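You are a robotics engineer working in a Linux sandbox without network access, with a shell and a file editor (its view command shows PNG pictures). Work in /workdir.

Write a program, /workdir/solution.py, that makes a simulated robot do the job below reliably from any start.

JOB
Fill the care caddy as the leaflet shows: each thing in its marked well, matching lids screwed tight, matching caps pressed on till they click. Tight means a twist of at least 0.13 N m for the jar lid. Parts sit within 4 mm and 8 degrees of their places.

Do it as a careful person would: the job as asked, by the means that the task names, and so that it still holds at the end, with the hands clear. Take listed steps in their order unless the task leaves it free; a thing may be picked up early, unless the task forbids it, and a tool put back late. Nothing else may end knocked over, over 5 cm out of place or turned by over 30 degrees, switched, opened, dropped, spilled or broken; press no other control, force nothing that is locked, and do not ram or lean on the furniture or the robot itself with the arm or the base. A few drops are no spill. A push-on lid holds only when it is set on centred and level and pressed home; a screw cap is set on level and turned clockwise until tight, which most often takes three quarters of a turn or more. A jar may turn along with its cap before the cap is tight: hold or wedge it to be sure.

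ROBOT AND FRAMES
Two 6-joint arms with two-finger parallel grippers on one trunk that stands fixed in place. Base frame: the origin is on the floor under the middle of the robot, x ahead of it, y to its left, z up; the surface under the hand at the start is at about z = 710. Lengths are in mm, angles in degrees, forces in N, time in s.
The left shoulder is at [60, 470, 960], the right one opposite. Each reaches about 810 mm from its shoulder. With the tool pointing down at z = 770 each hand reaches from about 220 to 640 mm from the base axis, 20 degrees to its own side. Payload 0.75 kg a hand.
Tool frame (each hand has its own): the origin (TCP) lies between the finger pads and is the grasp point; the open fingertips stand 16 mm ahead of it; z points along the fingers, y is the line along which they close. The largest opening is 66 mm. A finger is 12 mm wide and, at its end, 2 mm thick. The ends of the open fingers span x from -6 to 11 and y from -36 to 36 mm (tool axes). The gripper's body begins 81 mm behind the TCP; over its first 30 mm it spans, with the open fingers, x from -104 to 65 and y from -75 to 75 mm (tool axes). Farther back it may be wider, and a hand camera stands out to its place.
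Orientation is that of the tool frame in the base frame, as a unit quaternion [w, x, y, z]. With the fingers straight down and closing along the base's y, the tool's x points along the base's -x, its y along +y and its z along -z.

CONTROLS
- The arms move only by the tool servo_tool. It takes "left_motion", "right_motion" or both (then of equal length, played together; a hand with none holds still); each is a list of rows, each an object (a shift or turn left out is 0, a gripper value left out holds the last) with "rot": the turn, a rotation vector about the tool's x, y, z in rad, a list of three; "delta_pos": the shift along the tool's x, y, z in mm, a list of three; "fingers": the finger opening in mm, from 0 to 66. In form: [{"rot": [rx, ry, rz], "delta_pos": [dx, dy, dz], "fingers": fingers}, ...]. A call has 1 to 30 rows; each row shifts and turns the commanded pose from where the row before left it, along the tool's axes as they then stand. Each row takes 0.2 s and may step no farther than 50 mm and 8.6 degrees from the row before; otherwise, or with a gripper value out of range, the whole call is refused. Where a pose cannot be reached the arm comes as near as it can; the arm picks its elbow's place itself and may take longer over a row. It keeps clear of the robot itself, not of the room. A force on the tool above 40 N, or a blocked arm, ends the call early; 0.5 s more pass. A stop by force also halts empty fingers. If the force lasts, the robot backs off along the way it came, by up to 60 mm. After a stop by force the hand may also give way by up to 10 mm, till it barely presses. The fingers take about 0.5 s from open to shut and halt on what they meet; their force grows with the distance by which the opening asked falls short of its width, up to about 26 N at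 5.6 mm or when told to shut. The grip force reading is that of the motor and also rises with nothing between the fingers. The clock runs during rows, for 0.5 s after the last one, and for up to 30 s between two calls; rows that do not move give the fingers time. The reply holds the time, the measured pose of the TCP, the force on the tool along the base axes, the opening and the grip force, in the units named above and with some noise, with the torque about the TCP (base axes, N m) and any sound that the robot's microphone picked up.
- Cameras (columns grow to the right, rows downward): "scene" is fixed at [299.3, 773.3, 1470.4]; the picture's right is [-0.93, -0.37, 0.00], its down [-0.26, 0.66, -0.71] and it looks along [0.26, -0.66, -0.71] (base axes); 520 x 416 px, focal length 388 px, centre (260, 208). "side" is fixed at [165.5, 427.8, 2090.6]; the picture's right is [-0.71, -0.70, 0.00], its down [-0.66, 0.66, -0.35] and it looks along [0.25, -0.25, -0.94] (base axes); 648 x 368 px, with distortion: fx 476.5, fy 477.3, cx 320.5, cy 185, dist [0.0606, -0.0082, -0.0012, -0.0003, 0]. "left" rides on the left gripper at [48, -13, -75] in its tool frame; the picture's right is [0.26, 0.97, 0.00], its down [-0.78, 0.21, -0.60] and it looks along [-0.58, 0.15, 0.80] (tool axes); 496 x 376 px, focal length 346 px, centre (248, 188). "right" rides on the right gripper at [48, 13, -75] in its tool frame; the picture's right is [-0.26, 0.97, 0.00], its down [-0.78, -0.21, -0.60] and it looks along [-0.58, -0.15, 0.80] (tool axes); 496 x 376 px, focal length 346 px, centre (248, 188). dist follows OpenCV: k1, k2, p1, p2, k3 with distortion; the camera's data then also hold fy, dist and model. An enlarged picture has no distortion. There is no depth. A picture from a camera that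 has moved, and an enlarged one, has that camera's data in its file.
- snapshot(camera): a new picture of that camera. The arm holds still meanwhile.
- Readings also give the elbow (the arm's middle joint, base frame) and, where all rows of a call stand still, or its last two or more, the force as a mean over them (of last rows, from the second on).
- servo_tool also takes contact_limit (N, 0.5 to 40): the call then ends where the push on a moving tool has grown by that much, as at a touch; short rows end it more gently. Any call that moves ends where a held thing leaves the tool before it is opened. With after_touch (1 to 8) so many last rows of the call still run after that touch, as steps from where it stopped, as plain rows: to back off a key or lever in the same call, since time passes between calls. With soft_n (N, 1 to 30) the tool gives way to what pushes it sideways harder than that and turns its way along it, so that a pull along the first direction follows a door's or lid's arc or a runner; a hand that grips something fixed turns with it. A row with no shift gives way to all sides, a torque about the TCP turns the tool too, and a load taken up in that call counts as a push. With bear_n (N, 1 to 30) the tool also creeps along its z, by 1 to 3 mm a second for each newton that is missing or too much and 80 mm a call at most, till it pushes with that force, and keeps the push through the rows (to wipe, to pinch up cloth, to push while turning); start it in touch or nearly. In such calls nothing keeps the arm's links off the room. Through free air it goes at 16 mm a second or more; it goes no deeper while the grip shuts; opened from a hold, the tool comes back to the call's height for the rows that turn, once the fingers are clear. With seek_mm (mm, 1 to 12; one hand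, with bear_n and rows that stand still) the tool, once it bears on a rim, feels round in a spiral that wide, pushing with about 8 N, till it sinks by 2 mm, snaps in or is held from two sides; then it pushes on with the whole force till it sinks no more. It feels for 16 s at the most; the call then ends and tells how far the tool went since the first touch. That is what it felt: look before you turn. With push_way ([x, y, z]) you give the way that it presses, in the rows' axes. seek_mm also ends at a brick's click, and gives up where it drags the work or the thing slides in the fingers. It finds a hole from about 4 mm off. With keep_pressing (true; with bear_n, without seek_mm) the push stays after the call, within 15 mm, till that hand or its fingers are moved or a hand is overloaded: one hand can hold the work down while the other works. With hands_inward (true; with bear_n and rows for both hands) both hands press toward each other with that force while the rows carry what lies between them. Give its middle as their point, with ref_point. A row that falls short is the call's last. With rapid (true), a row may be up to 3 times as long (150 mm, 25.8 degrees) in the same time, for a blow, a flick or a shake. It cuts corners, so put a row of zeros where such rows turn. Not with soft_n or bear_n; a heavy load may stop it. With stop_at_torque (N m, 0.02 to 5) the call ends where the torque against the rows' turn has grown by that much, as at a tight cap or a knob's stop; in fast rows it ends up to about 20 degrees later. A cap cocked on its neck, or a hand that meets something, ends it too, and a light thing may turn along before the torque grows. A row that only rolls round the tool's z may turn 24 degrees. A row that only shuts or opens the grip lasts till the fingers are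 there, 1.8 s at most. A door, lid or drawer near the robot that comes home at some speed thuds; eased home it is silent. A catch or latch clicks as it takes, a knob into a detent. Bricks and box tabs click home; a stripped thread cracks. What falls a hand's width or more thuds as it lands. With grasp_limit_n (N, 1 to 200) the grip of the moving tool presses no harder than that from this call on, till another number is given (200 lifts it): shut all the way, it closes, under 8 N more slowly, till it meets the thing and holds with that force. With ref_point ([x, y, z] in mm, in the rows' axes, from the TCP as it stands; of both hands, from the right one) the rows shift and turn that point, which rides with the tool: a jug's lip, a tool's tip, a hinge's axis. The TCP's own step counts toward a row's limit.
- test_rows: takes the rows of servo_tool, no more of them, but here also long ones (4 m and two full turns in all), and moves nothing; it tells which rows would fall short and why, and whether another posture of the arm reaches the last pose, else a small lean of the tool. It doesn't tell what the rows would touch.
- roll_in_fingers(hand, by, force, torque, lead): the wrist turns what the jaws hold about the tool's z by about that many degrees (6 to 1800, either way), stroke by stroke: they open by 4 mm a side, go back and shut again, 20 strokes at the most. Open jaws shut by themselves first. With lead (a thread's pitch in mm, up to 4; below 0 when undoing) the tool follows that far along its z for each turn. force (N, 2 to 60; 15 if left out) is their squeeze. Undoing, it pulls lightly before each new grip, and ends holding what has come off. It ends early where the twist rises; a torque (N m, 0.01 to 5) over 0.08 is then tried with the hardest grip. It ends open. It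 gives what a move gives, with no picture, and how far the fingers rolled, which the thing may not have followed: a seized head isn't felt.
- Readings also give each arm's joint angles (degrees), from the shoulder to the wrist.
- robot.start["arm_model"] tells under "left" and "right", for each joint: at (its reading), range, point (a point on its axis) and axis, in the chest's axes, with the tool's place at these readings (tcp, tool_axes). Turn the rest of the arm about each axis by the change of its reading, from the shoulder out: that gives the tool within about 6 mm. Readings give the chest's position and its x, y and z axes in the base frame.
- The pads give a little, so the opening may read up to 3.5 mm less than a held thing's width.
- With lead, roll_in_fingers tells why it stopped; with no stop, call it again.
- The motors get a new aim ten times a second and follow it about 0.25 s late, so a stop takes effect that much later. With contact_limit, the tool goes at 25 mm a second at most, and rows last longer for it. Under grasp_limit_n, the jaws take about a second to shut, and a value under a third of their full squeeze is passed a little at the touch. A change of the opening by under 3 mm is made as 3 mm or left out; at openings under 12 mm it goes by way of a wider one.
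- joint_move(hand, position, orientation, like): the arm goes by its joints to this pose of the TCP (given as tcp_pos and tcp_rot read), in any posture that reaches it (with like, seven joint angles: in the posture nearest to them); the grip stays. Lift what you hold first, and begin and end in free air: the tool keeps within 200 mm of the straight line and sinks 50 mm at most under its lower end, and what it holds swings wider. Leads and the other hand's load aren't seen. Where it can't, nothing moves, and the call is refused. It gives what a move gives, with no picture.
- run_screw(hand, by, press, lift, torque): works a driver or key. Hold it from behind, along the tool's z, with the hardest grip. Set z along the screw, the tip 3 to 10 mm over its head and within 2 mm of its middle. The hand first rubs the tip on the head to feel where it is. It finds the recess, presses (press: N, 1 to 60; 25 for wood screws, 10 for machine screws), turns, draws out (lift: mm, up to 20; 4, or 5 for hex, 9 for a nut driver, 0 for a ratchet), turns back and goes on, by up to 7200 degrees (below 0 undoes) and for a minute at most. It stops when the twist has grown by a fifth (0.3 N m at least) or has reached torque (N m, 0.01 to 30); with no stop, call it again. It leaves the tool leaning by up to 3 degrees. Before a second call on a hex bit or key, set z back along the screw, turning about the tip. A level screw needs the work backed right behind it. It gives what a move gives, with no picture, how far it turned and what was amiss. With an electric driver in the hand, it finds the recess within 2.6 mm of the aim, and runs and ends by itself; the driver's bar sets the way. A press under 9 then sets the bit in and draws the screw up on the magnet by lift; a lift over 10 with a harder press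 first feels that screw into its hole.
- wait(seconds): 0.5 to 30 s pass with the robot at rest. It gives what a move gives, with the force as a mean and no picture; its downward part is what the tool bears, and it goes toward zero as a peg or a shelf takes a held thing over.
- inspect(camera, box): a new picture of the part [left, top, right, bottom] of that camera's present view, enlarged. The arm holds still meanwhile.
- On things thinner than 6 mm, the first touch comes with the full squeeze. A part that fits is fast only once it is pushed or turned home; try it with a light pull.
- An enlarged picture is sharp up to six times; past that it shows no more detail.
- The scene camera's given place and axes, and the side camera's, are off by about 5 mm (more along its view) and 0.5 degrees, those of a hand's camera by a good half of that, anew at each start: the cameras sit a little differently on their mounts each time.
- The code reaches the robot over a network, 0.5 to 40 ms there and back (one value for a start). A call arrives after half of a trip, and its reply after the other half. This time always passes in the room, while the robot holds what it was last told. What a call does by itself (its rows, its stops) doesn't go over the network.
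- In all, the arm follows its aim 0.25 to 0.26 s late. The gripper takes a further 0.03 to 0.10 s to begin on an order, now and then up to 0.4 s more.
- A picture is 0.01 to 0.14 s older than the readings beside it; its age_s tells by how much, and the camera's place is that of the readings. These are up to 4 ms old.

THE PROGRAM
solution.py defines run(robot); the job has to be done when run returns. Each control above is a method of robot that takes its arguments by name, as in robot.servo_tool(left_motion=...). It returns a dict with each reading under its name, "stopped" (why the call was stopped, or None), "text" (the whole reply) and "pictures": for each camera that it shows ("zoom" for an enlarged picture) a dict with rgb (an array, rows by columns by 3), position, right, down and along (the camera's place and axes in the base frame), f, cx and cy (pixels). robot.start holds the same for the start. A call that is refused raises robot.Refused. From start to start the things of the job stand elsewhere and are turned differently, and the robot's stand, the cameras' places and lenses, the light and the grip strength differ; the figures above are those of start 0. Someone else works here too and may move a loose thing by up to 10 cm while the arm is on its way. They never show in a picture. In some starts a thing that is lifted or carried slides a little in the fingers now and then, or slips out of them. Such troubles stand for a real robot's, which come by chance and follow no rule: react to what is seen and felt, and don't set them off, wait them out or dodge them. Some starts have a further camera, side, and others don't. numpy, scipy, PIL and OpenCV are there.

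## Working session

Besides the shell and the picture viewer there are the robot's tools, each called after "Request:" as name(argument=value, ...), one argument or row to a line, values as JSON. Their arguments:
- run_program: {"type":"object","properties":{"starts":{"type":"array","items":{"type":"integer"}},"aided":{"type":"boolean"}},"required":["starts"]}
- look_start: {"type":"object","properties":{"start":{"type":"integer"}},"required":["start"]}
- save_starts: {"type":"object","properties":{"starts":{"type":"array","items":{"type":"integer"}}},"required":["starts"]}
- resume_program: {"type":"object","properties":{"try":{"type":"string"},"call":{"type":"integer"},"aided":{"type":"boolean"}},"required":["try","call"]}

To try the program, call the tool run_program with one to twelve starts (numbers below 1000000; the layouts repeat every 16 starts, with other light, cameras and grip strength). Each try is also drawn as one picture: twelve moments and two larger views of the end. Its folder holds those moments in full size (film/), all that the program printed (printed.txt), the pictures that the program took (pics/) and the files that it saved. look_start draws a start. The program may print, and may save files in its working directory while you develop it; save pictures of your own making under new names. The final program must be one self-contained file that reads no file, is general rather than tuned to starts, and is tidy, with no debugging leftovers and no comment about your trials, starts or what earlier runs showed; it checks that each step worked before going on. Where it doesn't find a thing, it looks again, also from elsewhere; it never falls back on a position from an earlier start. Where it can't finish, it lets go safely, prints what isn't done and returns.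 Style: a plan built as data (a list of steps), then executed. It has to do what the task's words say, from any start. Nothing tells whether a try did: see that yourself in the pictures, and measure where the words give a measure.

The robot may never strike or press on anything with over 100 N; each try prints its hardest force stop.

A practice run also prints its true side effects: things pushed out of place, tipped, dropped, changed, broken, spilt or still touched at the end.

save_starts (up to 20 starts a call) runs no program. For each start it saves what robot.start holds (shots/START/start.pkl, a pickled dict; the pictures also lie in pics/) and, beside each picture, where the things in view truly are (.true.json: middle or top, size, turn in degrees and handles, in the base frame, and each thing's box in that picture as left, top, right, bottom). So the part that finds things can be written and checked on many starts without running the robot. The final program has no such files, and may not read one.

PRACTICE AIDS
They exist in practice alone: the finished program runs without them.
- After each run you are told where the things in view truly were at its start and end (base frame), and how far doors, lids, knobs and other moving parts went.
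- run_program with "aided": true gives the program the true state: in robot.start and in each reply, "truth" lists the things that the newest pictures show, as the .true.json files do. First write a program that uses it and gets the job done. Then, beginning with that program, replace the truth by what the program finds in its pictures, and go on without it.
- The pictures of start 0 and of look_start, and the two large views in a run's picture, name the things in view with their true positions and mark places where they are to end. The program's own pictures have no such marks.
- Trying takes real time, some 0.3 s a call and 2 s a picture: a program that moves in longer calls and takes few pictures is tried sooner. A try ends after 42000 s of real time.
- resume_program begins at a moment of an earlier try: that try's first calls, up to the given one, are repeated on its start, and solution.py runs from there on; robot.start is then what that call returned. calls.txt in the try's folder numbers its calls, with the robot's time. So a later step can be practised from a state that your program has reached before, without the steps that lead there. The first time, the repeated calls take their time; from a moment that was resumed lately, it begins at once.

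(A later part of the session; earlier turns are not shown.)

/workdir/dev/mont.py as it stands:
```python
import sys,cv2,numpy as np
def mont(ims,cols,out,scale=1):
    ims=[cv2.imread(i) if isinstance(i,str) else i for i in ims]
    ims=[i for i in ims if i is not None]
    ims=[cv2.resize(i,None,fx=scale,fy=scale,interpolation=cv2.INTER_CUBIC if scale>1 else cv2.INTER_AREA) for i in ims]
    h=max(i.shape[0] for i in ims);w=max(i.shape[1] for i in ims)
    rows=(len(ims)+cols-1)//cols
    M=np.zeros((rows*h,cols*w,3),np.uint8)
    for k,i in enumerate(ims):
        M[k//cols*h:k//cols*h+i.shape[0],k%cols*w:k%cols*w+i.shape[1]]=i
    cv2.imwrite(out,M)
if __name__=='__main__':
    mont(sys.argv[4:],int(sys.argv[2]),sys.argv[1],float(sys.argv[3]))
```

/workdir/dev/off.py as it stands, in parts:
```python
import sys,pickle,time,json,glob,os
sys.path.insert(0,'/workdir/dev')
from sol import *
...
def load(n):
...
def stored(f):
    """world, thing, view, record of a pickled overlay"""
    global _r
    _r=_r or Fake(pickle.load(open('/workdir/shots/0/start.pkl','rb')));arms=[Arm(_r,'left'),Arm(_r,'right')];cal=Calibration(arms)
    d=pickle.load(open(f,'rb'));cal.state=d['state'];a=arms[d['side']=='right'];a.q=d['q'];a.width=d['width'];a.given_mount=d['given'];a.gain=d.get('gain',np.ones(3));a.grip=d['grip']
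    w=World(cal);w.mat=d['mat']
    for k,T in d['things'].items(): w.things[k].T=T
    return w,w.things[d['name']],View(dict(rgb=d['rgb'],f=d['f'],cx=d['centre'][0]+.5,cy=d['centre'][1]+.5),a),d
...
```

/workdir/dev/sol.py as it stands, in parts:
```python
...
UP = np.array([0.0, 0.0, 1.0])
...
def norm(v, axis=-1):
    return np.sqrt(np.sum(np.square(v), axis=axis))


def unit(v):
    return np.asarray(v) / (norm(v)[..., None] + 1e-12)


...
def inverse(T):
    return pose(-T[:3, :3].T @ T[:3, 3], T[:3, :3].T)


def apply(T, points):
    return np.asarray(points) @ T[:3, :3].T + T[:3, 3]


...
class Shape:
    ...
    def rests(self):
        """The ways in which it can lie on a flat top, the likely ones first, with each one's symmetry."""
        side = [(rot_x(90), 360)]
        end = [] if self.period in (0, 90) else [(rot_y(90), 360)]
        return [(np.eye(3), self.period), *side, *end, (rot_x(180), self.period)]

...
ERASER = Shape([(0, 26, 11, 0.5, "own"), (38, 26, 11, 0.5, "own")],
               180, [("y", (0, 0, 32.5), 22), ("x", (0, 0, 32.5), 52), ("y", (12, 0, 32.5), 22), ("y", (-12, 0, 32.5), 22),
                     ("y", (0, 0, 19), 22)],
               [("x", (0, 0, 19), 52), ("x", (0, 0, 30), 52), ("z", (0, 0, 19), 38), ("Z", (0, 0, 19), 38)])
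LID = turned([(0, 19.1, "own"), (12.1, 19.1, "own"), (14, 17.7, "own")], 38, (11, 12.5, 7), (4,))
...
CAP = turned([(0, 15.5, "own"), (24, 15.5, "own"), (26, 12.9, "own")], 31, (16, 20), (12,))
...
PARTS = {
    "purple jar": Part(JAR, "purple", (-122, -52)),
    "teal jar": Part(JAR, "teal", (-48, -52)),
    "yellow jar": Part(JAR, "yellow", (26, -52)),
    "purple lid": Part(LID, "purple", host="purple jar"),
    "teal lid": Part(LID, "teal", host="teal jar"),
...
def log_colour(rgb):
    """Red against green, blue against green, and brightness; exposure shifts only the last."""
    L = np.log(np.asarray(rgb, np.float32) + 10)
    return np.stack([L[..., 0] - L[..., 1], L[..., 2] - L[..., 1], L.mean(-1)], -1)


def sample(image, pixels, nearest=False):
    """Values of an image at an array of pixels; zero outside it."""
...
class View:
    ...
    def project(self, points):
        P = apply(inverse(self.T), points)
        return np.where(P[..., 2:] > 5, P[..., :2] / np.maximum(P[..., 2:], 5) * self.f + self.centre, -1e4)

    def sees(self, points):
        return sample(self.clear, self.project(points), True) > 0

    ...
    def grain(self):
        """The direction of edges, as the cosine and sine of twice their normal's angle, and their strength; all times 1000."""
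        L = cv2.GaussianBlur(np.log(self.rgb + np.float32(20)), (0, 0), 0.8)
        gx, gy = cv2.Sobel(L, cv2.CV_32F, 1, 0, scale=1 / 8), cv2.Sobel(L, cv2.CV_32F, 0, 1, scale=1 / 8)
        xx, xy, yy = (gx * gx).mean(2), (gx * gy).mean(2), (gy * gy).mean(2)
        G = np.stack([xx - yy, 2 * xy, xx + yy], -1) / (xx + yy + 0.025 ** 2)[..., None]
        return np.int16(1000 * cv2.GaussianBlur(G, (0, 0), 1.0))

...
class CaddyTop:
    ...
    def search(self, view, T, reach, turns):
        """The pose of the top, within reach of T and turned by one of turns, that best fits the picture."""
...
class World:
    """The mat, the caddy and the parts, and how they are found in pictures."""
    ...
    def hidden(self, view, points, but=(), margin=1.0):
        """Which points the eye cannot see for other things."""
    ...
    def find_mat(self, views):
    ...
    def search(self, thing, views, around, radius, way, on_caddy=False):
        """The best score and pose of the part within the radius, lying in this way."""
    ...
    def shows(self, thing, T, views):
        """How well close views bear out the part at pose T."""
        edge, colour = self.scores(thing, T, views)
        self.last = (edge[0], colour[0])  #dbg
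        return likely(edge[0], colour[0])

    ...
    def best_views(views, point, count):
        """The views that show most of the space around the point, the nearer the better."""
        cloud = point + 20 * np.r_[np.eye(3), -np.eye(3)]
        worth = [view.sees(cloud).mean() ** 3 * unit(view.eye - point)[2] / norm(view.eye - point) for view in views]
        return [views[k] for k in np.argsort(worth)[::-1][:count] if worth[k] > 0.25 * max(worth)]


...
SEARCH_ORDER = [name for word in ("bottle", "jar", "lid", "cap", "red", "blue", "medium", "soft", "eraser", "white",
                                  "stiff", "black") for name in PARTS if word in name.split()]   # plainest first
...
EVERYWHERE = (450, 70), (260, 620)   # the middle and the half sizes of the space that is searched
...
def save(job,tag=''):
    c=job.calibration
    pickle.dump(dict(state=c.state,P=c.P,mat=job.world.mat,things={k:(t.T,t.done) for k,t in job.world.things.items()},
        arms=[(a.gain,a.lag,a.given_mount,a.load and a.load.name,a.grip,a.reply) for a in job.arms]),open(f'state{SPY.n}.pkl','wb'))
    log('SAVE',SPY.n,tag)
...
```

```bash
cd /workdir && grep -v -E "  (sink|in) |caddy (True|None)|travel" runs/032_start224/log.txt | sed -n '21,200p' | cut -c1-170; ls runs/032_start224/d | grep jpg | tr '\n' ' '
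```

```text
[135 196] hop purple lid left lean -40.0 open 58.0 [273.94  64.5  729.1 ] 10.22
[139 235] check purple lid 0.47 [0.81 0.35] [-0.01 -0.56 -0.61] [ 0.01  0.   -1.71]
[144 240] at grasp [-0.76  0.7   0.08] 4.6
[146 243] closed 36.4 38 33.0 [-1.2  -0.26 -0.61]
[148 244] grip 0.44 foot [0.37 0.52 1.98] turn [-0.08  0.01 -0.18] w 36.4
[153 256]    held [0.74 0.64 0.63 0.66]
[153 256] grip 0.62 foot [-0.34  0.11  0.6 ] turn [-0.06  0.31 -0.06] w 36.4
[159 262]    set down off [ 0.1   0.58 -1.41] rot [-0.07  0.2   0.04] F [-9.7  8.9 10.3] M [0.04 0.   0.09] lag [-0.01  1.   -0.19 -0.1  -0.76 -0.15] w 36.4
[164 267] check purple lid 0.0 [0.   0.07] [0.34 0.51 0.09] [0.   0.   0.96]
[164 267] TROUBLE Traceback (most recent call last):
  File "solution.py", line 2262, in run
    turn_to(job,t[name],rest); shoot(job,t[name],'turned')
    ~~~~~~~^^^^^^^^^^^^^^^^^^
  File "solution.py", line 2244, in turn_to
    arm=job.pick(thing); job.set_down(arm,job.carry(arm)[0])
                         ~~~~~~~~~~~~^^^^^^^^^^^^^^^^^^^^^^^
  File "solution.py", line 1893, in set_down
    self.confirm(thing, self.look(arm))
    ~~~~~~~~~~~~^^^^^^^^^^^^^^^^^^^^^^^
  File "solution.py", line 1735, in confirm
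    raise Trouble(f"the {thing.name} is not where it was")
<run_path>.Trouble: the purple lid is not where it was

[177 285] find purple lid 0.61 [298.09  42.17 728.96] [ 0.  1. -0.]
[177 285] hop soft brush left lean -4.99 open 47.0 [284. 428. 710.] 8.52
[180 319] check soft brush 0.8 [0.84 0.92] [ 0.15 -0.1  -0.21] [ 0.   -0.   -0.02]
[185 324] at grasp [ 0.46 -0.3  -0.76] 2.1
[187 326] closed 25.8 27 33.0 [ 0.65 -0.29 -0.76]
[189 327] grip 0.65 foot [-0.66 -0.06 -0.08] turn [ 0.09 -0.01  0.06] w 25.8
[193 333]    held [0.78 0.65 0.65 0.53]
[193 333] grip 0.65 foot [-0.15 -0.04 -0.  ] turn [ 0.07 -0.04  0.06] w 25.8
[198 338]    set down off [ 1.09 -0.79 -0.62] rot [-0.05 -0.47 -0.15] F [-3.9  1.  14.8] M [-0.08  0.   -0.06] lag [-0.61  1.22  0.03  0.26 -0.65 -0.55] w 25.8
[203 343] check soft brush 0.78 [0.85 0.87] [-1.08  0.12 -0.23] [ 0.    0.   -0.14]
[203 343] hop purple lid left lean 44.99 open 58.0 [432. 284. 730.] 15.01
[207 382] check purple lid 0.67 [0.69 0.94] [-1.88 -0.66  0.35] [0.   0.   0.44]
[212 387] at grasp [ 0.43 -0.48  1.03] 4.1
[214 389] closed 36.8 38 33.0 [-0.11 -0.77  1.17]
[216 390] grip 0.56 foot [0.04 0.13 1.16] turn [-0.09  0.   -0.04] w 36.8
[220 399]    held [0.74 0.6  0.6  0.53]
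[220 399] grip 0.62 foot [ 0.19 -0.09 -0.14] turn [-0.01 -0.01  0.  ] w 36.8
[226 404]    set down off [ 1.21 -0.94 -2.49] rot [-0.02 -0.31  0.09] F [-5.3  3.5 10. ] M [ 0.17 -0.02  0.15] lag [-0.37  1.03 -0.06  0.01 -0.73  0.14] w 36.8
[231 410] check purple lid 0.62 [0.65 0.91] [-0.71 -0.29 -0.54] [-0.   -0.   -3.97]
[244 432] hop green cap left lean 50.0 open 51.0 [296.  209.  725.5] 4.87
[248 452] check green cap 0.48 [0.71 0.5 ] [-0.26 -0.16 -0.33] [-0.02  0.01  0.  ]
[253 457] at grasp [-0.33  0.25 -0.19] 2.7
[255 459] closed 29.6 31 33.0 [-1.25 -0.7  -0.7 ]
[257 460] grip 0.23 foot [-0.24  0.06  0.07] turn [-0.04 -0.    0.02] w 29.6
[262 470]    held [0.88 0.73 0.73 0.73]
[262 470] grip 0.73 foot [ 0.02 -0.02  0.06] turn [-0.01 -0.17 -0.  ] w 29.6
[267 475]    set down off [0.85 0.99 0.13] rot [-0.1  -0.11  0.14] F [-2.8  5.7  8.7] M [ 0.04  0.05 -0.04] lag [ 0.32  0.96 -0.02  0.31 -0.08  0.72] w 29.6
[272 480] check green cap 0.76 [0.8  0.93] [ 0.99 -0.21  0.35] [-0.01  0.    0.38]
[285 500] hop green cap left lean -35.01 open 43.0 [280.   0. 736.] 12.2
[289 541] check green cap 0.6 [0.72 0.73] [-0.19  0.85 -0.25] [-0.02 -0.   -0.06]
[294 546] at grasp [ 0.32  0.42 -0.39] 5.3
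[296 548] closed 29.6 31 33.5 [ 0.5  -0.88 -0.55]
[298 549] grip 0.56 foot [0.58 0.1  1.44] turn [ 0.2   0.04 -0.28] w 29.6
[303 562]    held [0.64 0.53 0.52 0.47]
[303 562] grip 0.53 foot [-0.   -0.03 -0.36] turn [-0.06  0.02  0.1 ] w 29.4
[309 567]    set down off [ 0.1  -2.09 -0.11] rot [-0.35  0.21  0.27] F [-6.3  8.3 11.2] M [ 0.21 -0.02  0.05] lag [-0.03  0.99 -0.25 -0.83 -0.49  0.19] w 29.4
[314 573] check green cap 0.54 [0.7  0.65] [ 0.4  -0.81 -0.25] [0.02 0.   0.  ]
[327 598] hop suede eraser right lean -41.51 open 42.0 [288. 187. 736.] 4.18
[330 606] check suede eraser 0.64 [0.7  0.87] [-2.02 -0.18 -0.29] [0.21 0.37 0.47]
[335 611] at grasp [ 0.86 -0.94  0.89] -4.6
[337 613] closed 20.0 22 33.3 [ 0.59 -0.73  0.98]
[339 614] grip 0.53 foot [-0.33  0.18  0.25] turn [ 0.23 -0.69  0.04] w 20.0
[343 622]    held [0.56 0.57 0.56 0.38]
[343 622] grip 0.57 foot [-0.15 -0.14  2.57] turn [ 0.12  2.32 -0.19] w 20.0
[346 626]    set down off [ 2.46 -2.08  1.47] rot [-0.32 -0.19 -0.78] F [-4.  -8.6  5.9] M [-0.15  0.11  0.11] lag [-0.03  0.76 -0.26  1.38  0.08 -1.65] w 20.0
[351 631] check suede eraser 0.71 [0.77 0.88] [0.05 0.83 0.66] [-0.03  0.15  1.4 ]
[365 659] hop medium brush left lean 5.0 open 47.0 [308. -72. 710.] 15.91
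[369 680] check medium brush 0.65 [0.7  0.89] [-0.68  0.56  0.05] [-0.02  0.02 -0.23]
[374 686] at grasp [-0.37  0.09  0.56] 4.9
[376 688] closed 25.8 27 32.4 [-0.37 -0.88  0.51]
[378 689] grip 0.72 foot [-1.22 -0.14  0.29] turn [ 0.13 -0.02  0.31] w 25.8
[382 696]    held [0.84 0.7  0.62 0.71]
[382 696] grip 0.7 foot [ 0.21 -0.08  0.35] turn [0.   0.31 0.29] w 25.8
[389 702]    set down off [ 0.95 -1.18  0.1 ] rot [-0.26 -0.27 -0.12] F [ 0.9 -0.3  6.5] M [0.33 0.26 0.13] lag [ 0.05  1.07  0.53 -0.04 -0.17 -0.14] w 25.8
[394 707] check medium brush 0.62 [0.66 0.9 ] [0.12 0.38 0.45] [-0.01 -0.01  0.24]
[394 707] hop suede eraser left lean -40.03 open 42.0 [288. 168. 748.] 8.31
[398 719] check suede eraser 0.27 [0.55 0.2 ] [ 0.01 -2.69 -0.36] [-0.09  0.03 -0.15]
[403 725] at grasp [0.07 0.06 0.07] 4.3
[405 727] closed 20.0 22 33.0 [-0.01 -0.97  0.37]
[407 728] grip 0.75 foot [-0.12  0.45  2.44] turn [-0.06  0.07  0.01] w 20.0
[412 740]    held [0.65 0.54 0.31 0.51]
[412 740] grip 0.54 foot [-0.6   0.1   0.06] turn [ 0.1   0.31 -0.08] w 20.0
[418 746]    set down off [ 1.06  0.13 -0.03] rot [-0.15 -0.11  0.22] F [-7.9  8.5 14.3] M [ 0.44 -0.29  0.11] lag [ 0.54  1.34 -0.32 -0.13 -0.53 -0.5 ] w 20.0
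[423 751] check suede eraser 0.58 [0.7  0.75] [-0.7  -0.05 -0.1 ] [ 0.1  -0.03 -0.23]
[436 774] hop red dauber right lean 50.01 open 42.0 [ 256.5  -333.77  721.2 ] 8.81
[439 788] check red dauber 0.53 [0.63 0.76] [-2.53  0.46 -1.12] [ 0.02  0.03 -0.06]
[444 793] at grasp [ 1.7  -0.22  0.18] 3.5
[446 795] closed 21.2 22 32.8 [ 3.1  -0.25  0.55]
[448 796] grip 0.35 foot [-0.54  0.08  0.83] turn [ 0.07  0.02 -0.15] w 21.2
[452 805]    held [0.65 0.54 0.54 0.38]
[452 805] grip 0.54 foot [ 0.83  0.45 -1.53] turn [-0.17  0.7   0.14] w 21.2
[457 810]    set down off [-1.41 -1.78  0.65] rot [0.06 0.33 0.45] F [-3.6 -2.5  7.9] M [-0.33  0.19 -0.09] lag [ 0.06  1.03 -1.03  0.14 -0.5  -0.1 ] w 21.2
[462 815] check red dauber 0.59 [0.73 0.69] [ 3.06 -1.76  0.56] [ 0.02 -0.02  0.56]
[476 842] hop yellow lid right lean -40.0 open 58.0 [ 324.5  -305.94  729.1 ] 9.75
[479 858] check yellow lid 0.79 [0.82 0.94] [-0.22  0.88 -0.47] [0.   0.   0.26]
[484 864] at grasp [-0.53  0.51  0.31] 1.5
[486 866] closed 36.4 38 33.1 [-0.67 -0.28 -0.16]
[488 867] grip 0.8 foot [ 0.19 -0.38  0.59] turn [0.01 0.01 0.08] w 36.4
[492 875]    held [0.84 0.7  0.67 0.7 ]
[492 875] grip 0.7 foot [-0.81 -0.04 -0.84] turn [-0.02 -0.23 -0.02] w 36.0
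[497 880]    set down off [ 0.62  0.17 -0.2 ] rot [ 0.12 -0.21 -0.19] F [-7.2 -2.6 10.5] M [-0.07  0.05  0.01] lag [ 0.19  1.26 -0.18  0.22 -0.53 -0.57] w 36.0
[502 885] check yellow lid 0.73 [0.79 0.88] [ 2.99  2.45 -0.1 ] [-0.01 -0.    0.07]
[516 914] hop red dauber right lean -39.97 open 42.0 [300.  80. 710.] 19.92
[519 947] check red dauber 0.52 [0.73 0.55] [-0.03  0.08  0.14] [ 0.02 -0.01 -0.03]
[524 953] at grasp [-0.41 -0.5  -0.91] 1.1
[526 955] closed 21.0 22 32.9 [-0.99 -0.88 -1.22]
[528 956] grip 0.52 foot [ 0.54 -0.28  0.03] turn [ 0.04  0.02 -0.09] w 21.0
[532 965]    held [0.53 0.44 0.45 0.46]
[532 965] grip 0.45 foot [ 0.31  0.12 -0.12] turn [-0.13  0.54  0.14] w 21.0
[538 970]    set down off [-2.11  1.34  1.16] rot [ 0.32  0.31 -0.02] F [-4.4 -7.8  8.8] M [-0.23  0.06  0.04] lag [-0.13  1.53 -0.25 -0.45 -0.24 -0.26] w 21.0
[543 975] check red dauber 0.59 [0.68 0.78] [-0.28  0.8   1.11] [-0.03  0.02 -0.3 ]
[543 975] hop teal lid right lean -5.0 open 58.0 [ 292. -240.  710.] 14.08
[546 1011] check teal lid 0.62 [0.66 0.93] [-1.49  0.09 -0.35] [ 0.    0.   -0.47]
[551 1016] at grasp [0.09 1.64 0.03] 2.3
[553 1018] closed 36.0 38 32.8 [-0.14  1.42 -0.16]
[555 1020] grip 0.49 foot [-0.05 -0.1  -0.07] turn [ 0.03 -0.    0.03] w 36.0
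[559 1024]    held [0.89 0.74 0.71 0.72]
[559 1024] grip 0.74 foot [ 0.11  0.   -0.21] turn [ 0.08 -0.06  0.03] w 36.0
[564 1029]    set down off [-1.16 -0.92  0.91] rot [-0.1  -0.22  0.11] F [-6.1 -6.  18.3] M [0.14 0.2  0.03] lag [-0.31  1.76 -0.7   0.69 -0.1  -0.58] w 36.0
[569 1035] check teal lid 0.78 [0.82 0.93] [0.5  0.13 0.3 ] [ 0.   -0.    0.08]
[569 1035] hop teal lid right lean 0.0 open 58.0 [332. -12. 710.] 15.79
[572 1067] check teal lid 0.74 [0.8  0.89] [-0.18 -0.2   0.05] [ 0.   -0.   -0.27]
[577 1072] at grasp [ 0.51  1.06 -0.22] 4.1
[579 1075] closed 36.8 38 33.1 [ 0.13  1.62 -0.45]
[581 1076] grip 0.76 foot [-0.32 -0.16 -0.7 ] turn [ 0.1  -0.    0.02] w 36.8
[585 1082]    held [0.84 0.69 0.7  0.62]
[585 1082] grip 0.7 foot [-0.04  0.04  0.5 ] turn [-0.08  0.19 -0.  ] w 36.8
[592 1088]    set down off [ 0.31 -0.28  0.32] rot [-0.09 -0.15  0.1 ] F [-2.8 -3.9 10.1] M [-0.46  0.11 -0.03] lag [-0.26  1.34  0.45  0.24 -0.58  0.16] w 36.8
[597 1094] check teal lid 0.7 [0.76 0.88] [0.24 0.27 0.51] [ 0.   -0.01  0.1 ]
[597 1094] hop yellow lid right lean 45.01 open 58.0 [ 432. -192.  730.] 16.44
[600 1130] check yellow lid 0.41 [0.79 0.26] [ 0.04 -0.42  0.13] [-0.   -0.   -0.49]
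[605 1135] at grasp [ 0.33 -0.39  0.02] 3.4
[607 1137] closed 36.8 38 32.9 [ 0.38 -1.29 -0.27]
[609 1138] grip 0.31 foot [-0.06 -0.09  1.11] turn [ 0.09 -0.    0.07] w 36.8
[614 1152]    held [0.88 0.74 0.74 0.67]
[614 1152] grip 0.73 foot [-0.06 -0.09  0.12] turn [-0.01  0.08 -0.03] w 36.8
[620 1157]    set down off [ 2.17  3.22 -0.72] rot [ 0.17 -0.41  0.12] F [-5.1 -5.7 11.4] M [0.05 0.14 0.07] lag [-0.16  1.12  0.08  0.05 -0.    0.49] w 36.8
[625 1162] check yellow lid 0.76 [0.83 0.87] [ 0.43  0.07 -0.26] [ 0.   -0.   -0.49]
[640 1193] hop pink cap left lean 50.0 open 51.0 [297.5  359.26 725.5 ] 6.09
[644 1214] check pink cap 0.66 [0.71 0.89] [-0.42 -0.16  0.2 ] [-0.01 -0.03  0.93]
[649 1220] at grasp [0.18 1.3  0.99] 4.7
[651 1222] closed 29.8 31 32.7 [0.66 0.96 0.67]
[653 1223] grip 0.51 foot [ 0.15 -0.14 -0.27] turn [ 0.06  0.   -0.09] w 29.8
[657 1232]    held [0.96 0.8  0.79 0.48]
[657 1232] grip 0.8 foot [ 0.12  0.02 -0.16] turn [ 0.02  0.08 -0.  ] w 29.8
[662 1237]    set down off [-0.3  -0.3  -0.02] rot [ 0.01 -0.01 -0.12] F [-6.2  3.1 11.5] M [-0.04 -0.05 -0.08] lag [-0.44  0.98  0.01  0.26 -0.45 -0.11] w 29.8
[667 1242] check pink cap 0.82 [0.86 0.93] [3.89 2.12 0.24] [-0.01 -0.   -0.1 ]
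[680 1262] hop soft brush left lean -10.0 open 47.0 [292. 260. 710.] 10.36
[684 1301] check soft brush 0.76 [0.88 0.8 ] [-0.25  0.54 -0.15] [ 0.    0.01 -0.04]
[689 1306] at grasp [-1.71  0.46 -0.55] 2.8
[691 1309] closed 25.8 27 33.1 [-1.83  0.39 -0.64]
[693 1310] grip 0.73 foot [-0.71 -0.25 -0.14] turn [ 0.06 -0.02  0.11] w 25.8
[697 1315]    held [0.76 0.62 0.62 0.48]
[697 1315] grip 0.63 foot [-0.14 -0.03  0.02] turn [ 0.07 -0.25  0.05] w 25.8
[703 1320]    set down off [-0.63 -0.22 -0.35] rot [-0.13  0.07 -0.15] F [-4.9  1.8 17.5] M [0.   0.18 0.07] lag [-0.64  1.53  0.2  -0.05 -0.34 -0.28] w 25.8
[708 1326] check soft brush 0.8 [0.85 0.92] [-0.14  0.4  -0.38] [ 0.01  0.02 -0.36]
[708 1326] hop pink cap left lean 50.01 open 38.0 [300. 420. 736.] 12.48
[711 1363]    caddy False 25 [1152  424] [513.6   44.45 -90.58]
[711 1363] check pink cap 0.31 [0.66 0.2 ] [-0.3   0.71 -0.26] [-0.01 -0.01 -0.24]
[716 1368] at grasp [ 1.13 -0.81  0.15] 0.7
[718 1370] closed 29.8 31 33.3 [ 1.   -0.85  0.07]
[720 1371] grip 0.28 foot [-0.09 -0.11 -0.25] turn [ 0.14 -0.01  0.07] w 29.8
[729 1393]    held [0.91 0.71 0.75 0.47]
[729 1393] grip 0.76 foot [ 0.11 -0.01 -0.19] turn [-0.   -0.05  0.02] w 29.8
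[735 1398]    set down off [-2.71  0.38 -0.01] rot [0.32 0.5  0.14] F [-8.7  1.7 14.3] M [-0.09 -0.11  0.  ] lag [-0.22  1.46 -0.38  0.15 -1.03  0.08] w 29.8
[740 1404] check pink cap 0.78 [0.85 0.88] [ 0.06 -0.09  0.18] [-0.01 -0.01  0.17]
[753 1423] SAVE 753 turned
0139_check.jpg 0148_grip.jpg 0153_grip.jpg 0164_check.jpg 0177_found.jpg 0180_check.jpg 0189_grip.jpg 0193_grip.jpg 0203_check.jpg 0207_check.jpg 0216_grip.jpg 0220_grip.jpg 0231_check.jpg 0234_turned.jpg 0237_turned.jpg 0241_turned.jpg 0244_turned.jpg 0248_check.jpg 0257_grip.jpg 0262_grip.jpg 0272_check.jpg 0275_turned.jpg 0278_turned.jpg 0282_turned.jpg 0285_turned.jpg 0289_check.jpg 0298_grip.jpg 0303_grip.jpg 0314_check.jpg 0317_turned.jpg 0320_turned.jpg 0324_turned.jpg 0327_turned.jpg 0330_check.jpg 0339_grip.jpg 0343_grip.jpg 0351_check.jpg 0355_turned.jpg 0358_turned.jpg 0362_turned.jpg 0365_turned.jpg 0369_check.jpg 0378_grip.jpg 0382_grip.jpg 0394_check.jpg 0398_check.jpg 0407_grip.jpg 0412_grip.jpg 0423_check.jpg 0426_turned.jpg 0429_turned.jpg 0433_turned.jpg 0436_turned.jpg 0439_check.jpg 0448_grip.jpg 0452_grip.jpg 0462_check.jpg 0466_turned.jpg 0469_turned.jpg 0473_turned.jpg 0476_turned.jpg 0479_check.jpg 0488_grip.jpg 0492_grip.jpg 0502_check.jpg 0506_turned.jpg 0509_turned.jpg 0513_turned.jpg 0516_turned.jpg 0519_check.jpg 0528_grip.jpg 0532_grip.jpg 0543_check.jpg 0546_check.jpg 0555_grip.jpg 0559_grip.jpg 0569_check.jpg 0572_check.jpg 0581_grip.jpg 0585_grip.jpg 0597_check.jpg 0600_check.jpg 0609_grip.jpg 0614_grip.jpg 0625_check.jpg 0630_turned.jpg 0633_turned.jpg 0637_turned.jpg 0640_turned.jpg 0644_check.jpg 0653_grip.jpg 0657_grip.jpg 0667_check.jpg 0670_turned.jpg 0673_turned.jpg 0677_turned.jpg 0680_turned.jpg 0684_check.jpg 0693_grip.jpg 0697_grip.jpg 0708_check.jpg 0711_check.jpg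 0720_grip.jpg 0729_grip.jpg 0740_check.jpg 0743_turned.jpg 0746_turned.jpg 0750_turned.jpg 0753_turned.jpg 
```

```bash
cd /workdir && cat dev/t55.py; cat > dev/t58.py <<'E'
import sys; sys.path.insert(0,'/workdir/dev')
from off import *
def crop(f,size=240,span=70):
    w,t,v,d=stored(f); m=apply(d['T'],t.shape.middle); c=v.project(m); r=span/2*v.f/norm(m-v.eye)
    M=np.array([[2*r/size,0,c[0]-r],[0,2*r/size,c[1]-r]])
    im=cv2.warpAffine(np.ascontiguousarray(v.rgb[...,::-1]),M,(size,size),flags=cv2.INTER_CUBIC|cv2.WARP_INVERSE_MAP)
    cv2.putText(im,os.path.basename(f)[:-4],(2,12),0,.4,(255,255,255)); return im
if __name__=='__main__':
    mont([crop(f) for f in sys.argv[3:]],int(sys.argv[2]),sys.argv[1])
E
D=runs/032_start224/d; python3 dev/t58.py v/a.png 6 $D/0139_check.pkl $D/0231_check.pkl $D/02{34,37,41,44}_turned.pkl $D/0479_check.pkl $D/0625_check.pkl $D/06{30,33,37,40}_turned.pkl $D/0248_check.pkl $D/0314_check.pkl $D/03{17,20,24,27}_turned.pkl $D/0644_check.pkl $D/0740_check.pkl $D/07{43,46,50,53}_turned.pkl $D/0330_check.pkl $D/0423_check.pkl $D/04{26,29,33,36}_turned.pkl
```

```text
from off import *
ims=[]
fs=['/workdir/runs/030_start212/d/0969_found.pkl']+[f for f in sorted(glob.glob('/workdir/runs/030_start2[01][038]/d/*_check.pkl')+glob.glob('/workdir/runs/030_start22[13]/d/*_check.pkl')) if pickle.load(open(f,'rb'))['name']=='suede eraser']
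for f in fs[:8]:
    w,t,v,d=stored(f);c=v.project(apply(d['T'],t.shape.middle));r=int(45*v.f/norm(v.eye-apply(d['T'],t.shape.middle)))
    im=cv2.getRectSubPix(v.raw,(2*r,2*r),tuple(c));ims.append(cv2.resize(im,(360,360),interpolation=cv2.INTER_CUBIC)[...,::-1])
mont(ims,4,'/workdir/v/a.png')
```

View /workdir/v/a.png

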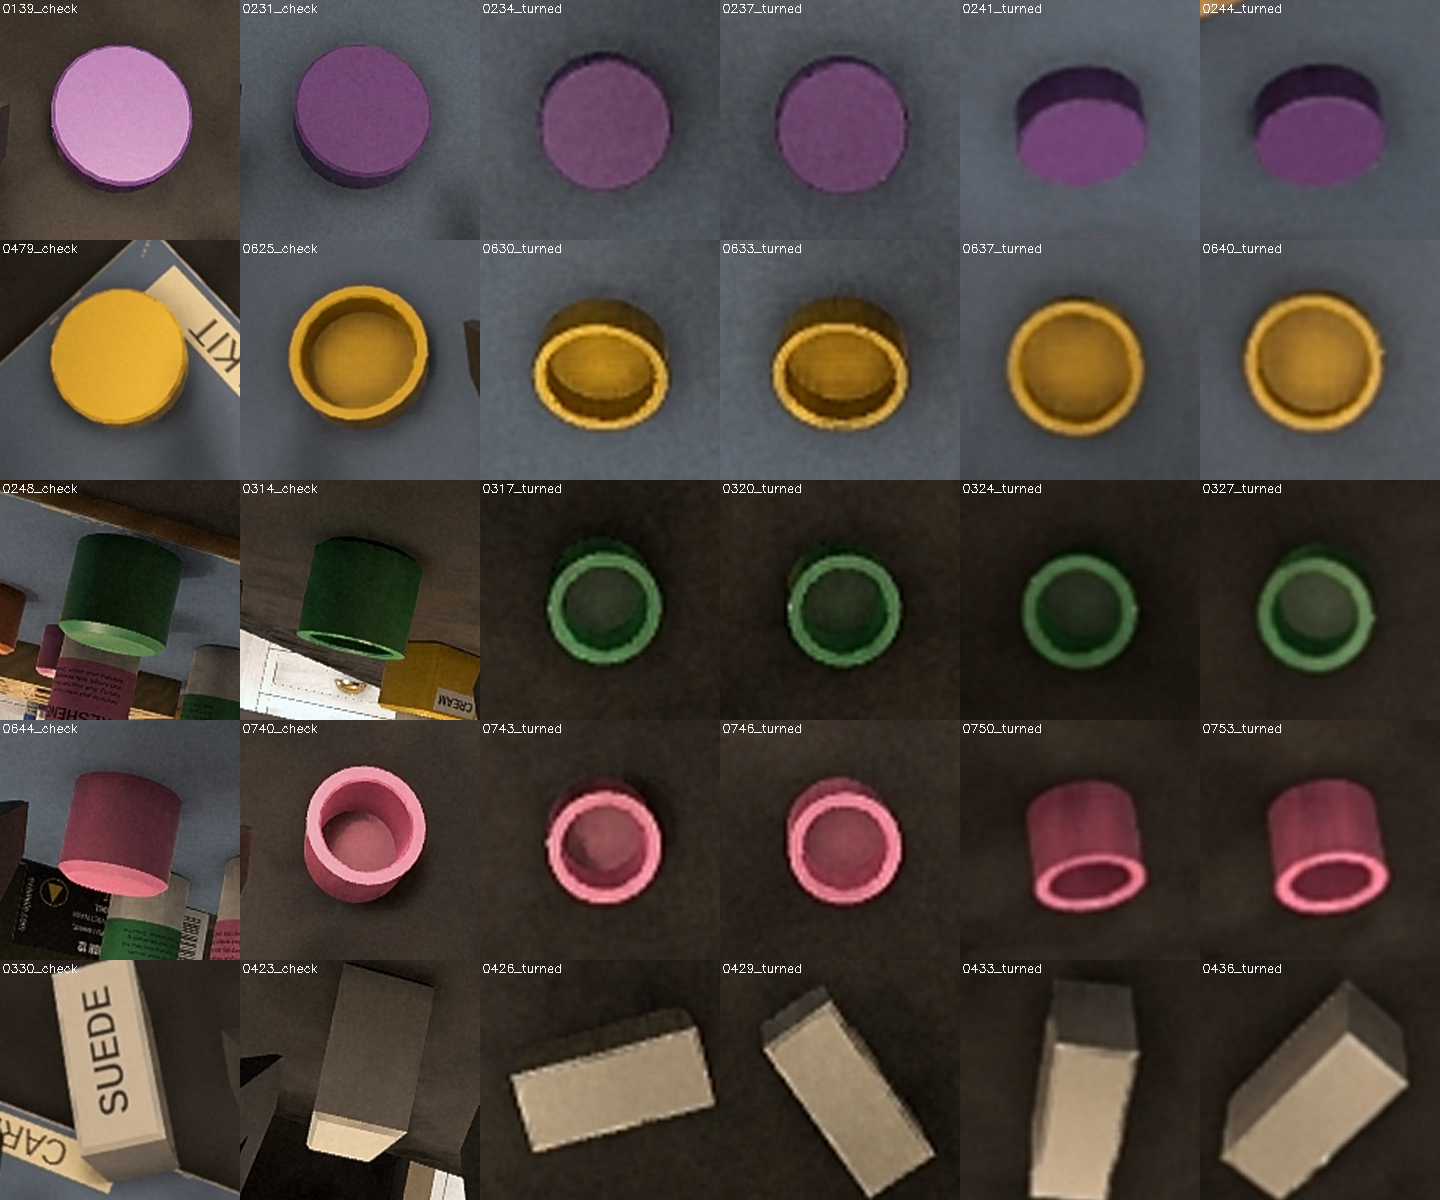

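```bash
cd /workdir && ls runs | tr '\n' ' '; cat > dev/t59.py <<'E'
import sys; sys.path.insert(0,'/workdir/dev')
from off import *
def ring(r,z): a=np.radians(np.arange(0,360,10)); return np.c_[r*np.cos(a),r*np.sin(a),0*a+z]
rows=[]
fs=sorted(glob.glob('/workdir/runs/02[49]_*/d/*_check.pkl')+glob.glob('/workdir/runs/03*/d/*_check.pkl')+glob.glob('/workdir/runs/03*/d/*_turned.pkl')+glob.glob('/workdir/runs/0[23]*/d/*_found.pkl'))
for f in fs:
    try: d=pickle.load(open(f,'rb'))
    except Exception: continue
    sh=PARTS[d['name']].shape
    if sh not in (LID,CAP,ERASER): continue
    w,t,v,d=stored(f);T=d['T']
    if w.shows(t,T,[v])<0.2: continue
    eye=apply(inverse(T),v.eye)
    for z,n in ((0,-1),(sh.height,1)):
        c=unit(eye-z*UP)[2]*n
        if c<0.2: continue
        L=log_colour(cv2.blur(v.rgb,(3,3)))[...,2]
        def at(P,im=L):
            P=apply(T,P); ok=v.sees(P); ok[ok]=~w.hidden(v,P[ok],[t]); return np.where(ok,sample(im,v.project(P)),np.nan)
        g=np.float32(v.grain[...,2])/1000
        if sh is ERASER:
            P=np.array([(x,y,z) for x in np.arange(-18,19,2) for y in (-4,-2,0,2,4)]); a=np.nanmean(at(P,g)); b=np.nanstd(at(P)); e=0
        else:
            ro,ri=(17.3,14) if sh is LID else (13.7,10)
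            a=np.nanmean([at(ring(r,z),g) for r in (ri-2,ri-1,ri)]); b=np.nanmedian(at(ring(ro,z))-at(ring(ri,z))); e=np.nanmean(at(ring(16 if sh is LID else 12,z),g))
        rows.append((f[14:-4],d['name'],'top' if z else 'BOT',round(T[2,2]*n,1),round(c,2),round(v.f/norm(eye),1),round(float(a),2),round(float(b),2),round(float(e),2)))
pickle.dump(rows,open('/workdir/dev/rows.pkl','wb'))
for kind in ('lid','cap','eraser'):
    R=[r for r in rows if kind in r[1]]
    good=[r for r in R if r[2]=='top' and r[3]>0.9]
    print(kind,len(good),'upright tops: rough',np.nanpercentile([r[6] for r in good],[0,5,50,95,100]),'contrast',np.nanpercentile([r[7] for r in good],[0,5,50,95,100]),np.nanpercentile([r[8] for r in good],[0,5,50,95,100]))
    for r in R:
        if r not in good: print('   ',r)
E
python3 dev/t59.py 2>&1 | grep -v -i warn
```

```text
002_start11 003_start13 004_start0 005_start0 005_start8 006_start0 007_start0 008_start0 009_start0 009_start21 009_start42 010_start1 010_start20 011_start0 011_start1 011_start2 011_start3 011_start4 011_start5 011_start6 011_start7 012_start10 012_start11 012_start12 012_start13 012_start14 012_start15 012_start8 012_start9 013_start0 014_start0 015_start0 016_start0 017_start0 017_start1 017_start2 018_start0 019_start0 019_start2 019_start3 019_start5 020_start1 020_start14 020_start7 020_start9 021_start17 021_start18 021_start27 021_start29 021_start31 021_start36 022_start29 023_start29 024_start19 024_start22 024_start24 024_start26 024_start28 024_start37 024_start39 024_start41 028_start101 028_start105 028_start107 028_start110 028_start111 028_start113 028_start115 028_start119 028_start125 028_start132 028_start141 028_start159 029_start105 029_start107 029_start110 029_start115 029_start119 029_start19 029_start28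 029_start39 030_start115 030_start208 030_start210 030_start212 030_start213 030_start218 030_start221 030_start223 031_start223 032_start224 lid 100 upright tops: rough [0.   0.02 0.07 0.17 0.29] contrast [-0.05 -0.04 -0.01  0.03  0.06] [0.01 0.05 0.14 0.34 0.49]
    ('032_start224/d/0207_check', 'purple lid', 'BOT', 0.0, 0.95, 2.2, 0.29, 0.02, 0.33)
    ('032_start224/d/0231_check', 'purple lid', 'BOT', 1.0, 0.92, 2.2, 0.09, -0.01, 0.13)
    ('032_start224/d/0234_turned', 'purple lid', 'BOT', 1.0, 0.97, 0.9, 0.16, -0.07, 0.51)
    ('032_start224/d/0237_turned', 'purple lid', 'BOT', 1.0, 0.97, 0.9, 0.13, -0.1, 0.5)
    ('032_start224/d/0241_turned', 'purple lid', 'BOT', 1.0, 0.64, 1.0, 0.17, -0.06, 0.54)
    ('032_start224/d/0244_turned', 'purple lid', 'BOT', 1.0, 0.67, 0.9, 0.17, -0.07, 0.54)
    ('032_start224/d/0502_check', 'yellow lid', 'top', 0.0, 0.96, 2.1, 0.23, 0.02, 0.36)
    ('032_start224/d/0506_turned', 'yellow lid', 'BOT', -0.0, 0.71, 1.0, 0.84, 0.32, 0.94)
    ('032_start224/d/0509_turned', 'yellow lid', 'BOT', -0.0, 0.74, 0.9, 0.84, 0.39, 0.94)
    ('032_start224/d/0600_check', 'yellow lid', 'BOT', -0.0, 0.93, 2.2, 0.72, 0.72, 0.93)
    ('032_start224/d/0625_check', 'yellow lid', 'BOT', 1.0, 0.92, 2.2, 0.57, 0.82, 0.94)
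    ('032_start224/d/0630_turned', 'yellow lid', 'BOT', 1.0, 0.78, 1.0, 0.78, 0.72, 0.96)
    ('032_start224/d/0633_turned', 'yellow lid', 'BOT', 1.0, 0.79, 0.9, 0.8, 0.86, 0.96)
    ('032_start224/d/0637_turned', 'yellow lid', 'BOT', 1.0, 0.97, 1.0, 0.79, 0.33, 0.95)
    ('032_start224/d/0640_turned', 'yellow lid', 'BOT', 1.0, 0.97, 0.9, 0.74, 0.3, 0.93)
cap 81 upright tops: rough [0.01 0.02 0.1  0.22 0.35] contrast [-0.28 -0.16 -0.05  0.01  0.02] [0.09 0.2  0.37 0.58 0.71]
    ('024_start41/d/0142_check', 'pink cap', 'top', 0.9, 0.9, 2.1, 0.02, -0.03, 0.1)
    ('030_start221/d/0165_check', 'green cap', 'top', 0.9, 0.97, 2.1, 0.08, -0.06, 0.18)
    ('032_start224/d/0272_check', 'green cap', 'top', 0.0, 0.22, 2.2, 0.62, -0.13, 0.82)
    ('032_start224/d/0282_turned', 'green cap', 'top', 0.0, 0.44, 1.0, 0.69, -0.05, 0.82)
    ('032_start224/d/0285_turned', 'green cap', 'top', 0.0, 0.49, 0.9, 0.73, -0.03, 0.83)
    ('032_start224/d/0317_turned', 'green cap', 'BOT', 1.0, 0.97, 1.0, 0.76, 0.81, 0.94)
    ('032_start224/d/0320_turned', 'green cap', 'BOT', 1.0, 0.97, 1.0, 0.76, 0.88, 0.95)
    ('032_start224/d/0324_turned', 'green cap', 'BOT', 1.0, 0.97, 1.0, 0.73, 0.71, 0.94)
    ('032_start224/d/0327_turned', 'green cap', 'BOT', 1.0, 0.97, 1.0, 0.78, 0.62, 0.93)
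    ('032_start224/d/0667_check', 'pink cap', 'top', 0.0, 0.26, 2.1, 0.48, -0.31, 0.83)
    ('032_start224/d/0677_turned', 'pink cap', 'top', 0.0, 0.45, 0.9, 0.65, -0.33, 0.87)
    ('032_start224/d/0680_turned', 'pink cap', 'top', 0.0, 0.6, 0.9, 0.54, -0.23, 0.82)
    ('032_start224/d/0711_check', 'pink cap', 'BOT', -0.0, 0.94, 2.4, 0.63, -0.41, 0.9)
    ('032_start224/d/0740_check', 'pink cap', 'BOT', 1.0, 0.94, 2.4, 0.42, 0.7, 0.92)
    ('032_start224/d/0743_turned', 'pink cap', 'BOT', 1.0, 0.97, 1.0, 0.7, 0.66, 0.92)
    ('032_start224/d/0746_turned', 'pink cap', 'BOT', 1.0, 0.97, 1.0, 0.62, 0.6, 0.92)
    ('032_start224/d/0750_turned', 'pink cap', 'BOT', 1.0, 0.47, 1.0, 0.86, 0.52, 0.94)
    ('032_start224/d/0753_turned', 'pink cap', 'BOT', 1.0, 0.51, 0.9, 0.83, 0.49, 0.93)
eraser 24 upright tops: rough [0.69 0.73 0.77 0.8  0.87] contrast [0.11 0.2  0.27 0.33 0.33] [0. 0. 0. 0. 0.]
    ('032_start224/d/0351_check', 'suede eraser', 'top', 0.0, 0.89, 1.8, 0.78, 0.3, 0.0)
    ('032_start224/d/0362_turned', 'suede eraser', 'top', 0.0, 0.3, 1.0, 0.79, 0.2, 0.0)
    ('032_start224/d/0365_turned', 'suede eraser', 'top', 0.0, 0.41, 0.9, 0.77, 0.16, 0.0)
    ('032_start224/d/0426_turned', 'suede eraser', 'BOT', 1.0, 0.97, 1.0, 0.07, 0.04, 0.0)
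    ('032_start224/d/0429_turned', 'suede eraser', 'BOT', 1.0, 0.97, 1.0, 0.11, 0.04, 0.0)
    ('032_start224/d/0433_turned', 'suede eraser', 'BOT', 1.0, 0.82, 1.0, 0.05, 0.04, 0.0)
    ('032_start224/d/0436_turned', 'suede eraser', 'BOT', 1.0, 0.88, 1.0, 0.05, 0.03, 0.0)
```

```bash
cd /workdir && cat > dev/t60.py <<'E'
import sys; sys.path.insert(0,'/workdir/dev')
from off import *
def ring(r,z): a=np.radians(np.arange(0,360,10)); return np.c_[r*np.cos(a),r*np.sin(a),0*a+z]
rows=[]
def measure(w,t,T,v,hollow_of):
    sh=t.shape;eye=apply(inverse(T),v.eye)
    for z,n in ((0,-1),(sh.height,1)):
        c=unit(eye-z*UP)[2]*n
        if c<0.25: continue
        g=np.float32(v.grain[...,2])/1000
        def at(P):
            P=apply(T,P); ok=v.sees(P); ok[ok]=~w.hidden(v,P[ok],[t]); return np.where(ok,sample(g,v.project(P)),np.nan)
        r0=16 if sh is LID else 12
        rows.append((sh is LID,hollow_of(z),c,v.f/norm(eye),*[np.nanmean(at(ring(r0-k,z))) for k in (0,.5,1,1.5,2,2.5)]))
fs=sorted(glob.glob('/workdir/runs/02[49]_*/d/*_check.pkl')+glob.glob('/workdir/runs/03*/d/*_check.pkl')+glob.glob('/workdir/runs/03*/d/*_turned.pkl'))
for f in fs:
    try: d=pickle.load(open(f,'rb'))
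    except Exception: continue
    if PARTS[d['name']].shape not in (LID,CAP): continue
    w,t,v,d=stored(f);T=d['T']
    if w.shows(t,T,[v])<0.2: continue
    wrong='032' in f and d['name']=='purple lid' and f[-20:]>'' and int(os.path.basename(f)[:4])>170
    measure(w,t,T,v,lambda z:(z==0)!=wrong)
for n in range(0,16,2):
    r,arms,cal,views=load(n);w=World(cal);w.find_mat([v for v in views if v.tag!='cal'])
    for name in SEARCH_ORDER:
        t=w.things[name]
        if t.shape in (LID,CAP):
            s,T=w.search(t,views,*EVERYWHERE,t.shape.rests()[0])
            if s>0.3:
                for v in w.best_views(views,T[:3,3],6): measure(w,t,T,v,lambda z:z==0)
R=np.array(rows);np.save('/workdir/dev/rows.npy',R)
for lid in (1,0):
  for far in (0,1):
    for steep in (1,0):
      for hollow in (0,1):
        s=R[(R[:,0]==lid)&((R[:,3]<1.5)==far)&((R[:,2]>0.7)==steep)&(R[:,1]==hollow)]
        if len(s): print('lid' if lid else 'cap','far' if far else 'near','steep' if steep else 'slant','hollow' if hollow else 'closed',len(s),'min',np.nanmin(s[:,4:],0),'med',np.nanmedian(s[:,4:],0),'max',np.nanmax(s[:,4:],0))
E
python3 dev/t60.py 2>&1 | grep -v -i -E "warn|return|rows.app"
```

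```text
lid near steep closed 97 min [0.01 0.01 0.01 0.01 0.01 0.  ] med [0.14 0.09 0.08 0.07 0.07 0.07] max [0.45 0.37 0.32 0.32 0.31 0.3 ]
lid near steep hollow 7 min [0.05 0.03 0.02 0.02 0.02 0.01] med [0.13 0.09 0.08 0.09 0.09 0.09] max [0.94 0.92 0.83 0.73 0.69 0.71]
lid far steep closed 113 min [0.24 0.14 0.07 0.03 0.02 0.01] med [0.5  0.38 0.26 0.18 0.12 0.08] max [0.79 0.72 0.65 0.61 0.57 0.54]
lid far steep hollow 6 min [0.93 0.92 0.89 0.86 0.82 0.78] med [0.95 0.93 0.91 0.89 0.86 0.83] max [0.96 0.95 0.93 0.9  0.88 0.86]
lid far slant closed 13 min [0.54 0.46 0.38 0.31 0.25 0.19] med [0.75 0.71 0.64 0.58 0.5  0.41] max [0.91 0.89 0.87 0.84 0.8  0.77]
cap near steep closed 47 min [0.09 0.03 0.02 0.02 0.01 0.01] med [0.32 0.2  0.12 0.1  0.09 0.08] max [0.5  0.38 0.34 0.34 0.34 0.33]
cap near steep hollow 2 min [0.9  0.81 0.69 0.52 0.43 0.41] med [0.91 0.83 0.69 0.58 0.54 0.52] max [0.92 0.85 0.7  0.64 0.64 0.64]
cap near slant closed 31 min [0.31 0.2  0.11 0.05 0.02 0.01] med [0.48 0.36 0.26 0.18 0.13 0.1 ] max [0.83 0.76 0.68 0.61 0.55 0.51]
cap far steep closed 127 min [0.2  0.13 0.08 0.05 0.03 0.02] med [0.5  0.38 0.28 0.2  0.14 0.11] max [0.76 0.71 0.7  0.67 0.65 0.64]
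cap far steep hollow 6 min [0.92 0.9  0.86 0.81 0.74 0.67] med [0.94 0.93 0.91 0.87 0.82 0.78] max [0.95 0.94 0.91 0.89 0.87 0.83]
cap far slant closed 13 min [0.54 0.46 0.39 0.31 0.25 0.2 ] med [0.82 0.78 0.74 0.69 0.64 0.59] max [0.89 0.88 0.87 0.86 0.85 0.83]
cap far slant hollow 2 min [0.93 0.92 0.91 0.9  0.88 0.86] med [0.93 0.93 0.92 0.91 0.9  0.87] max [0.94 0.94 0.93 0.92 0.91 0.89]
```

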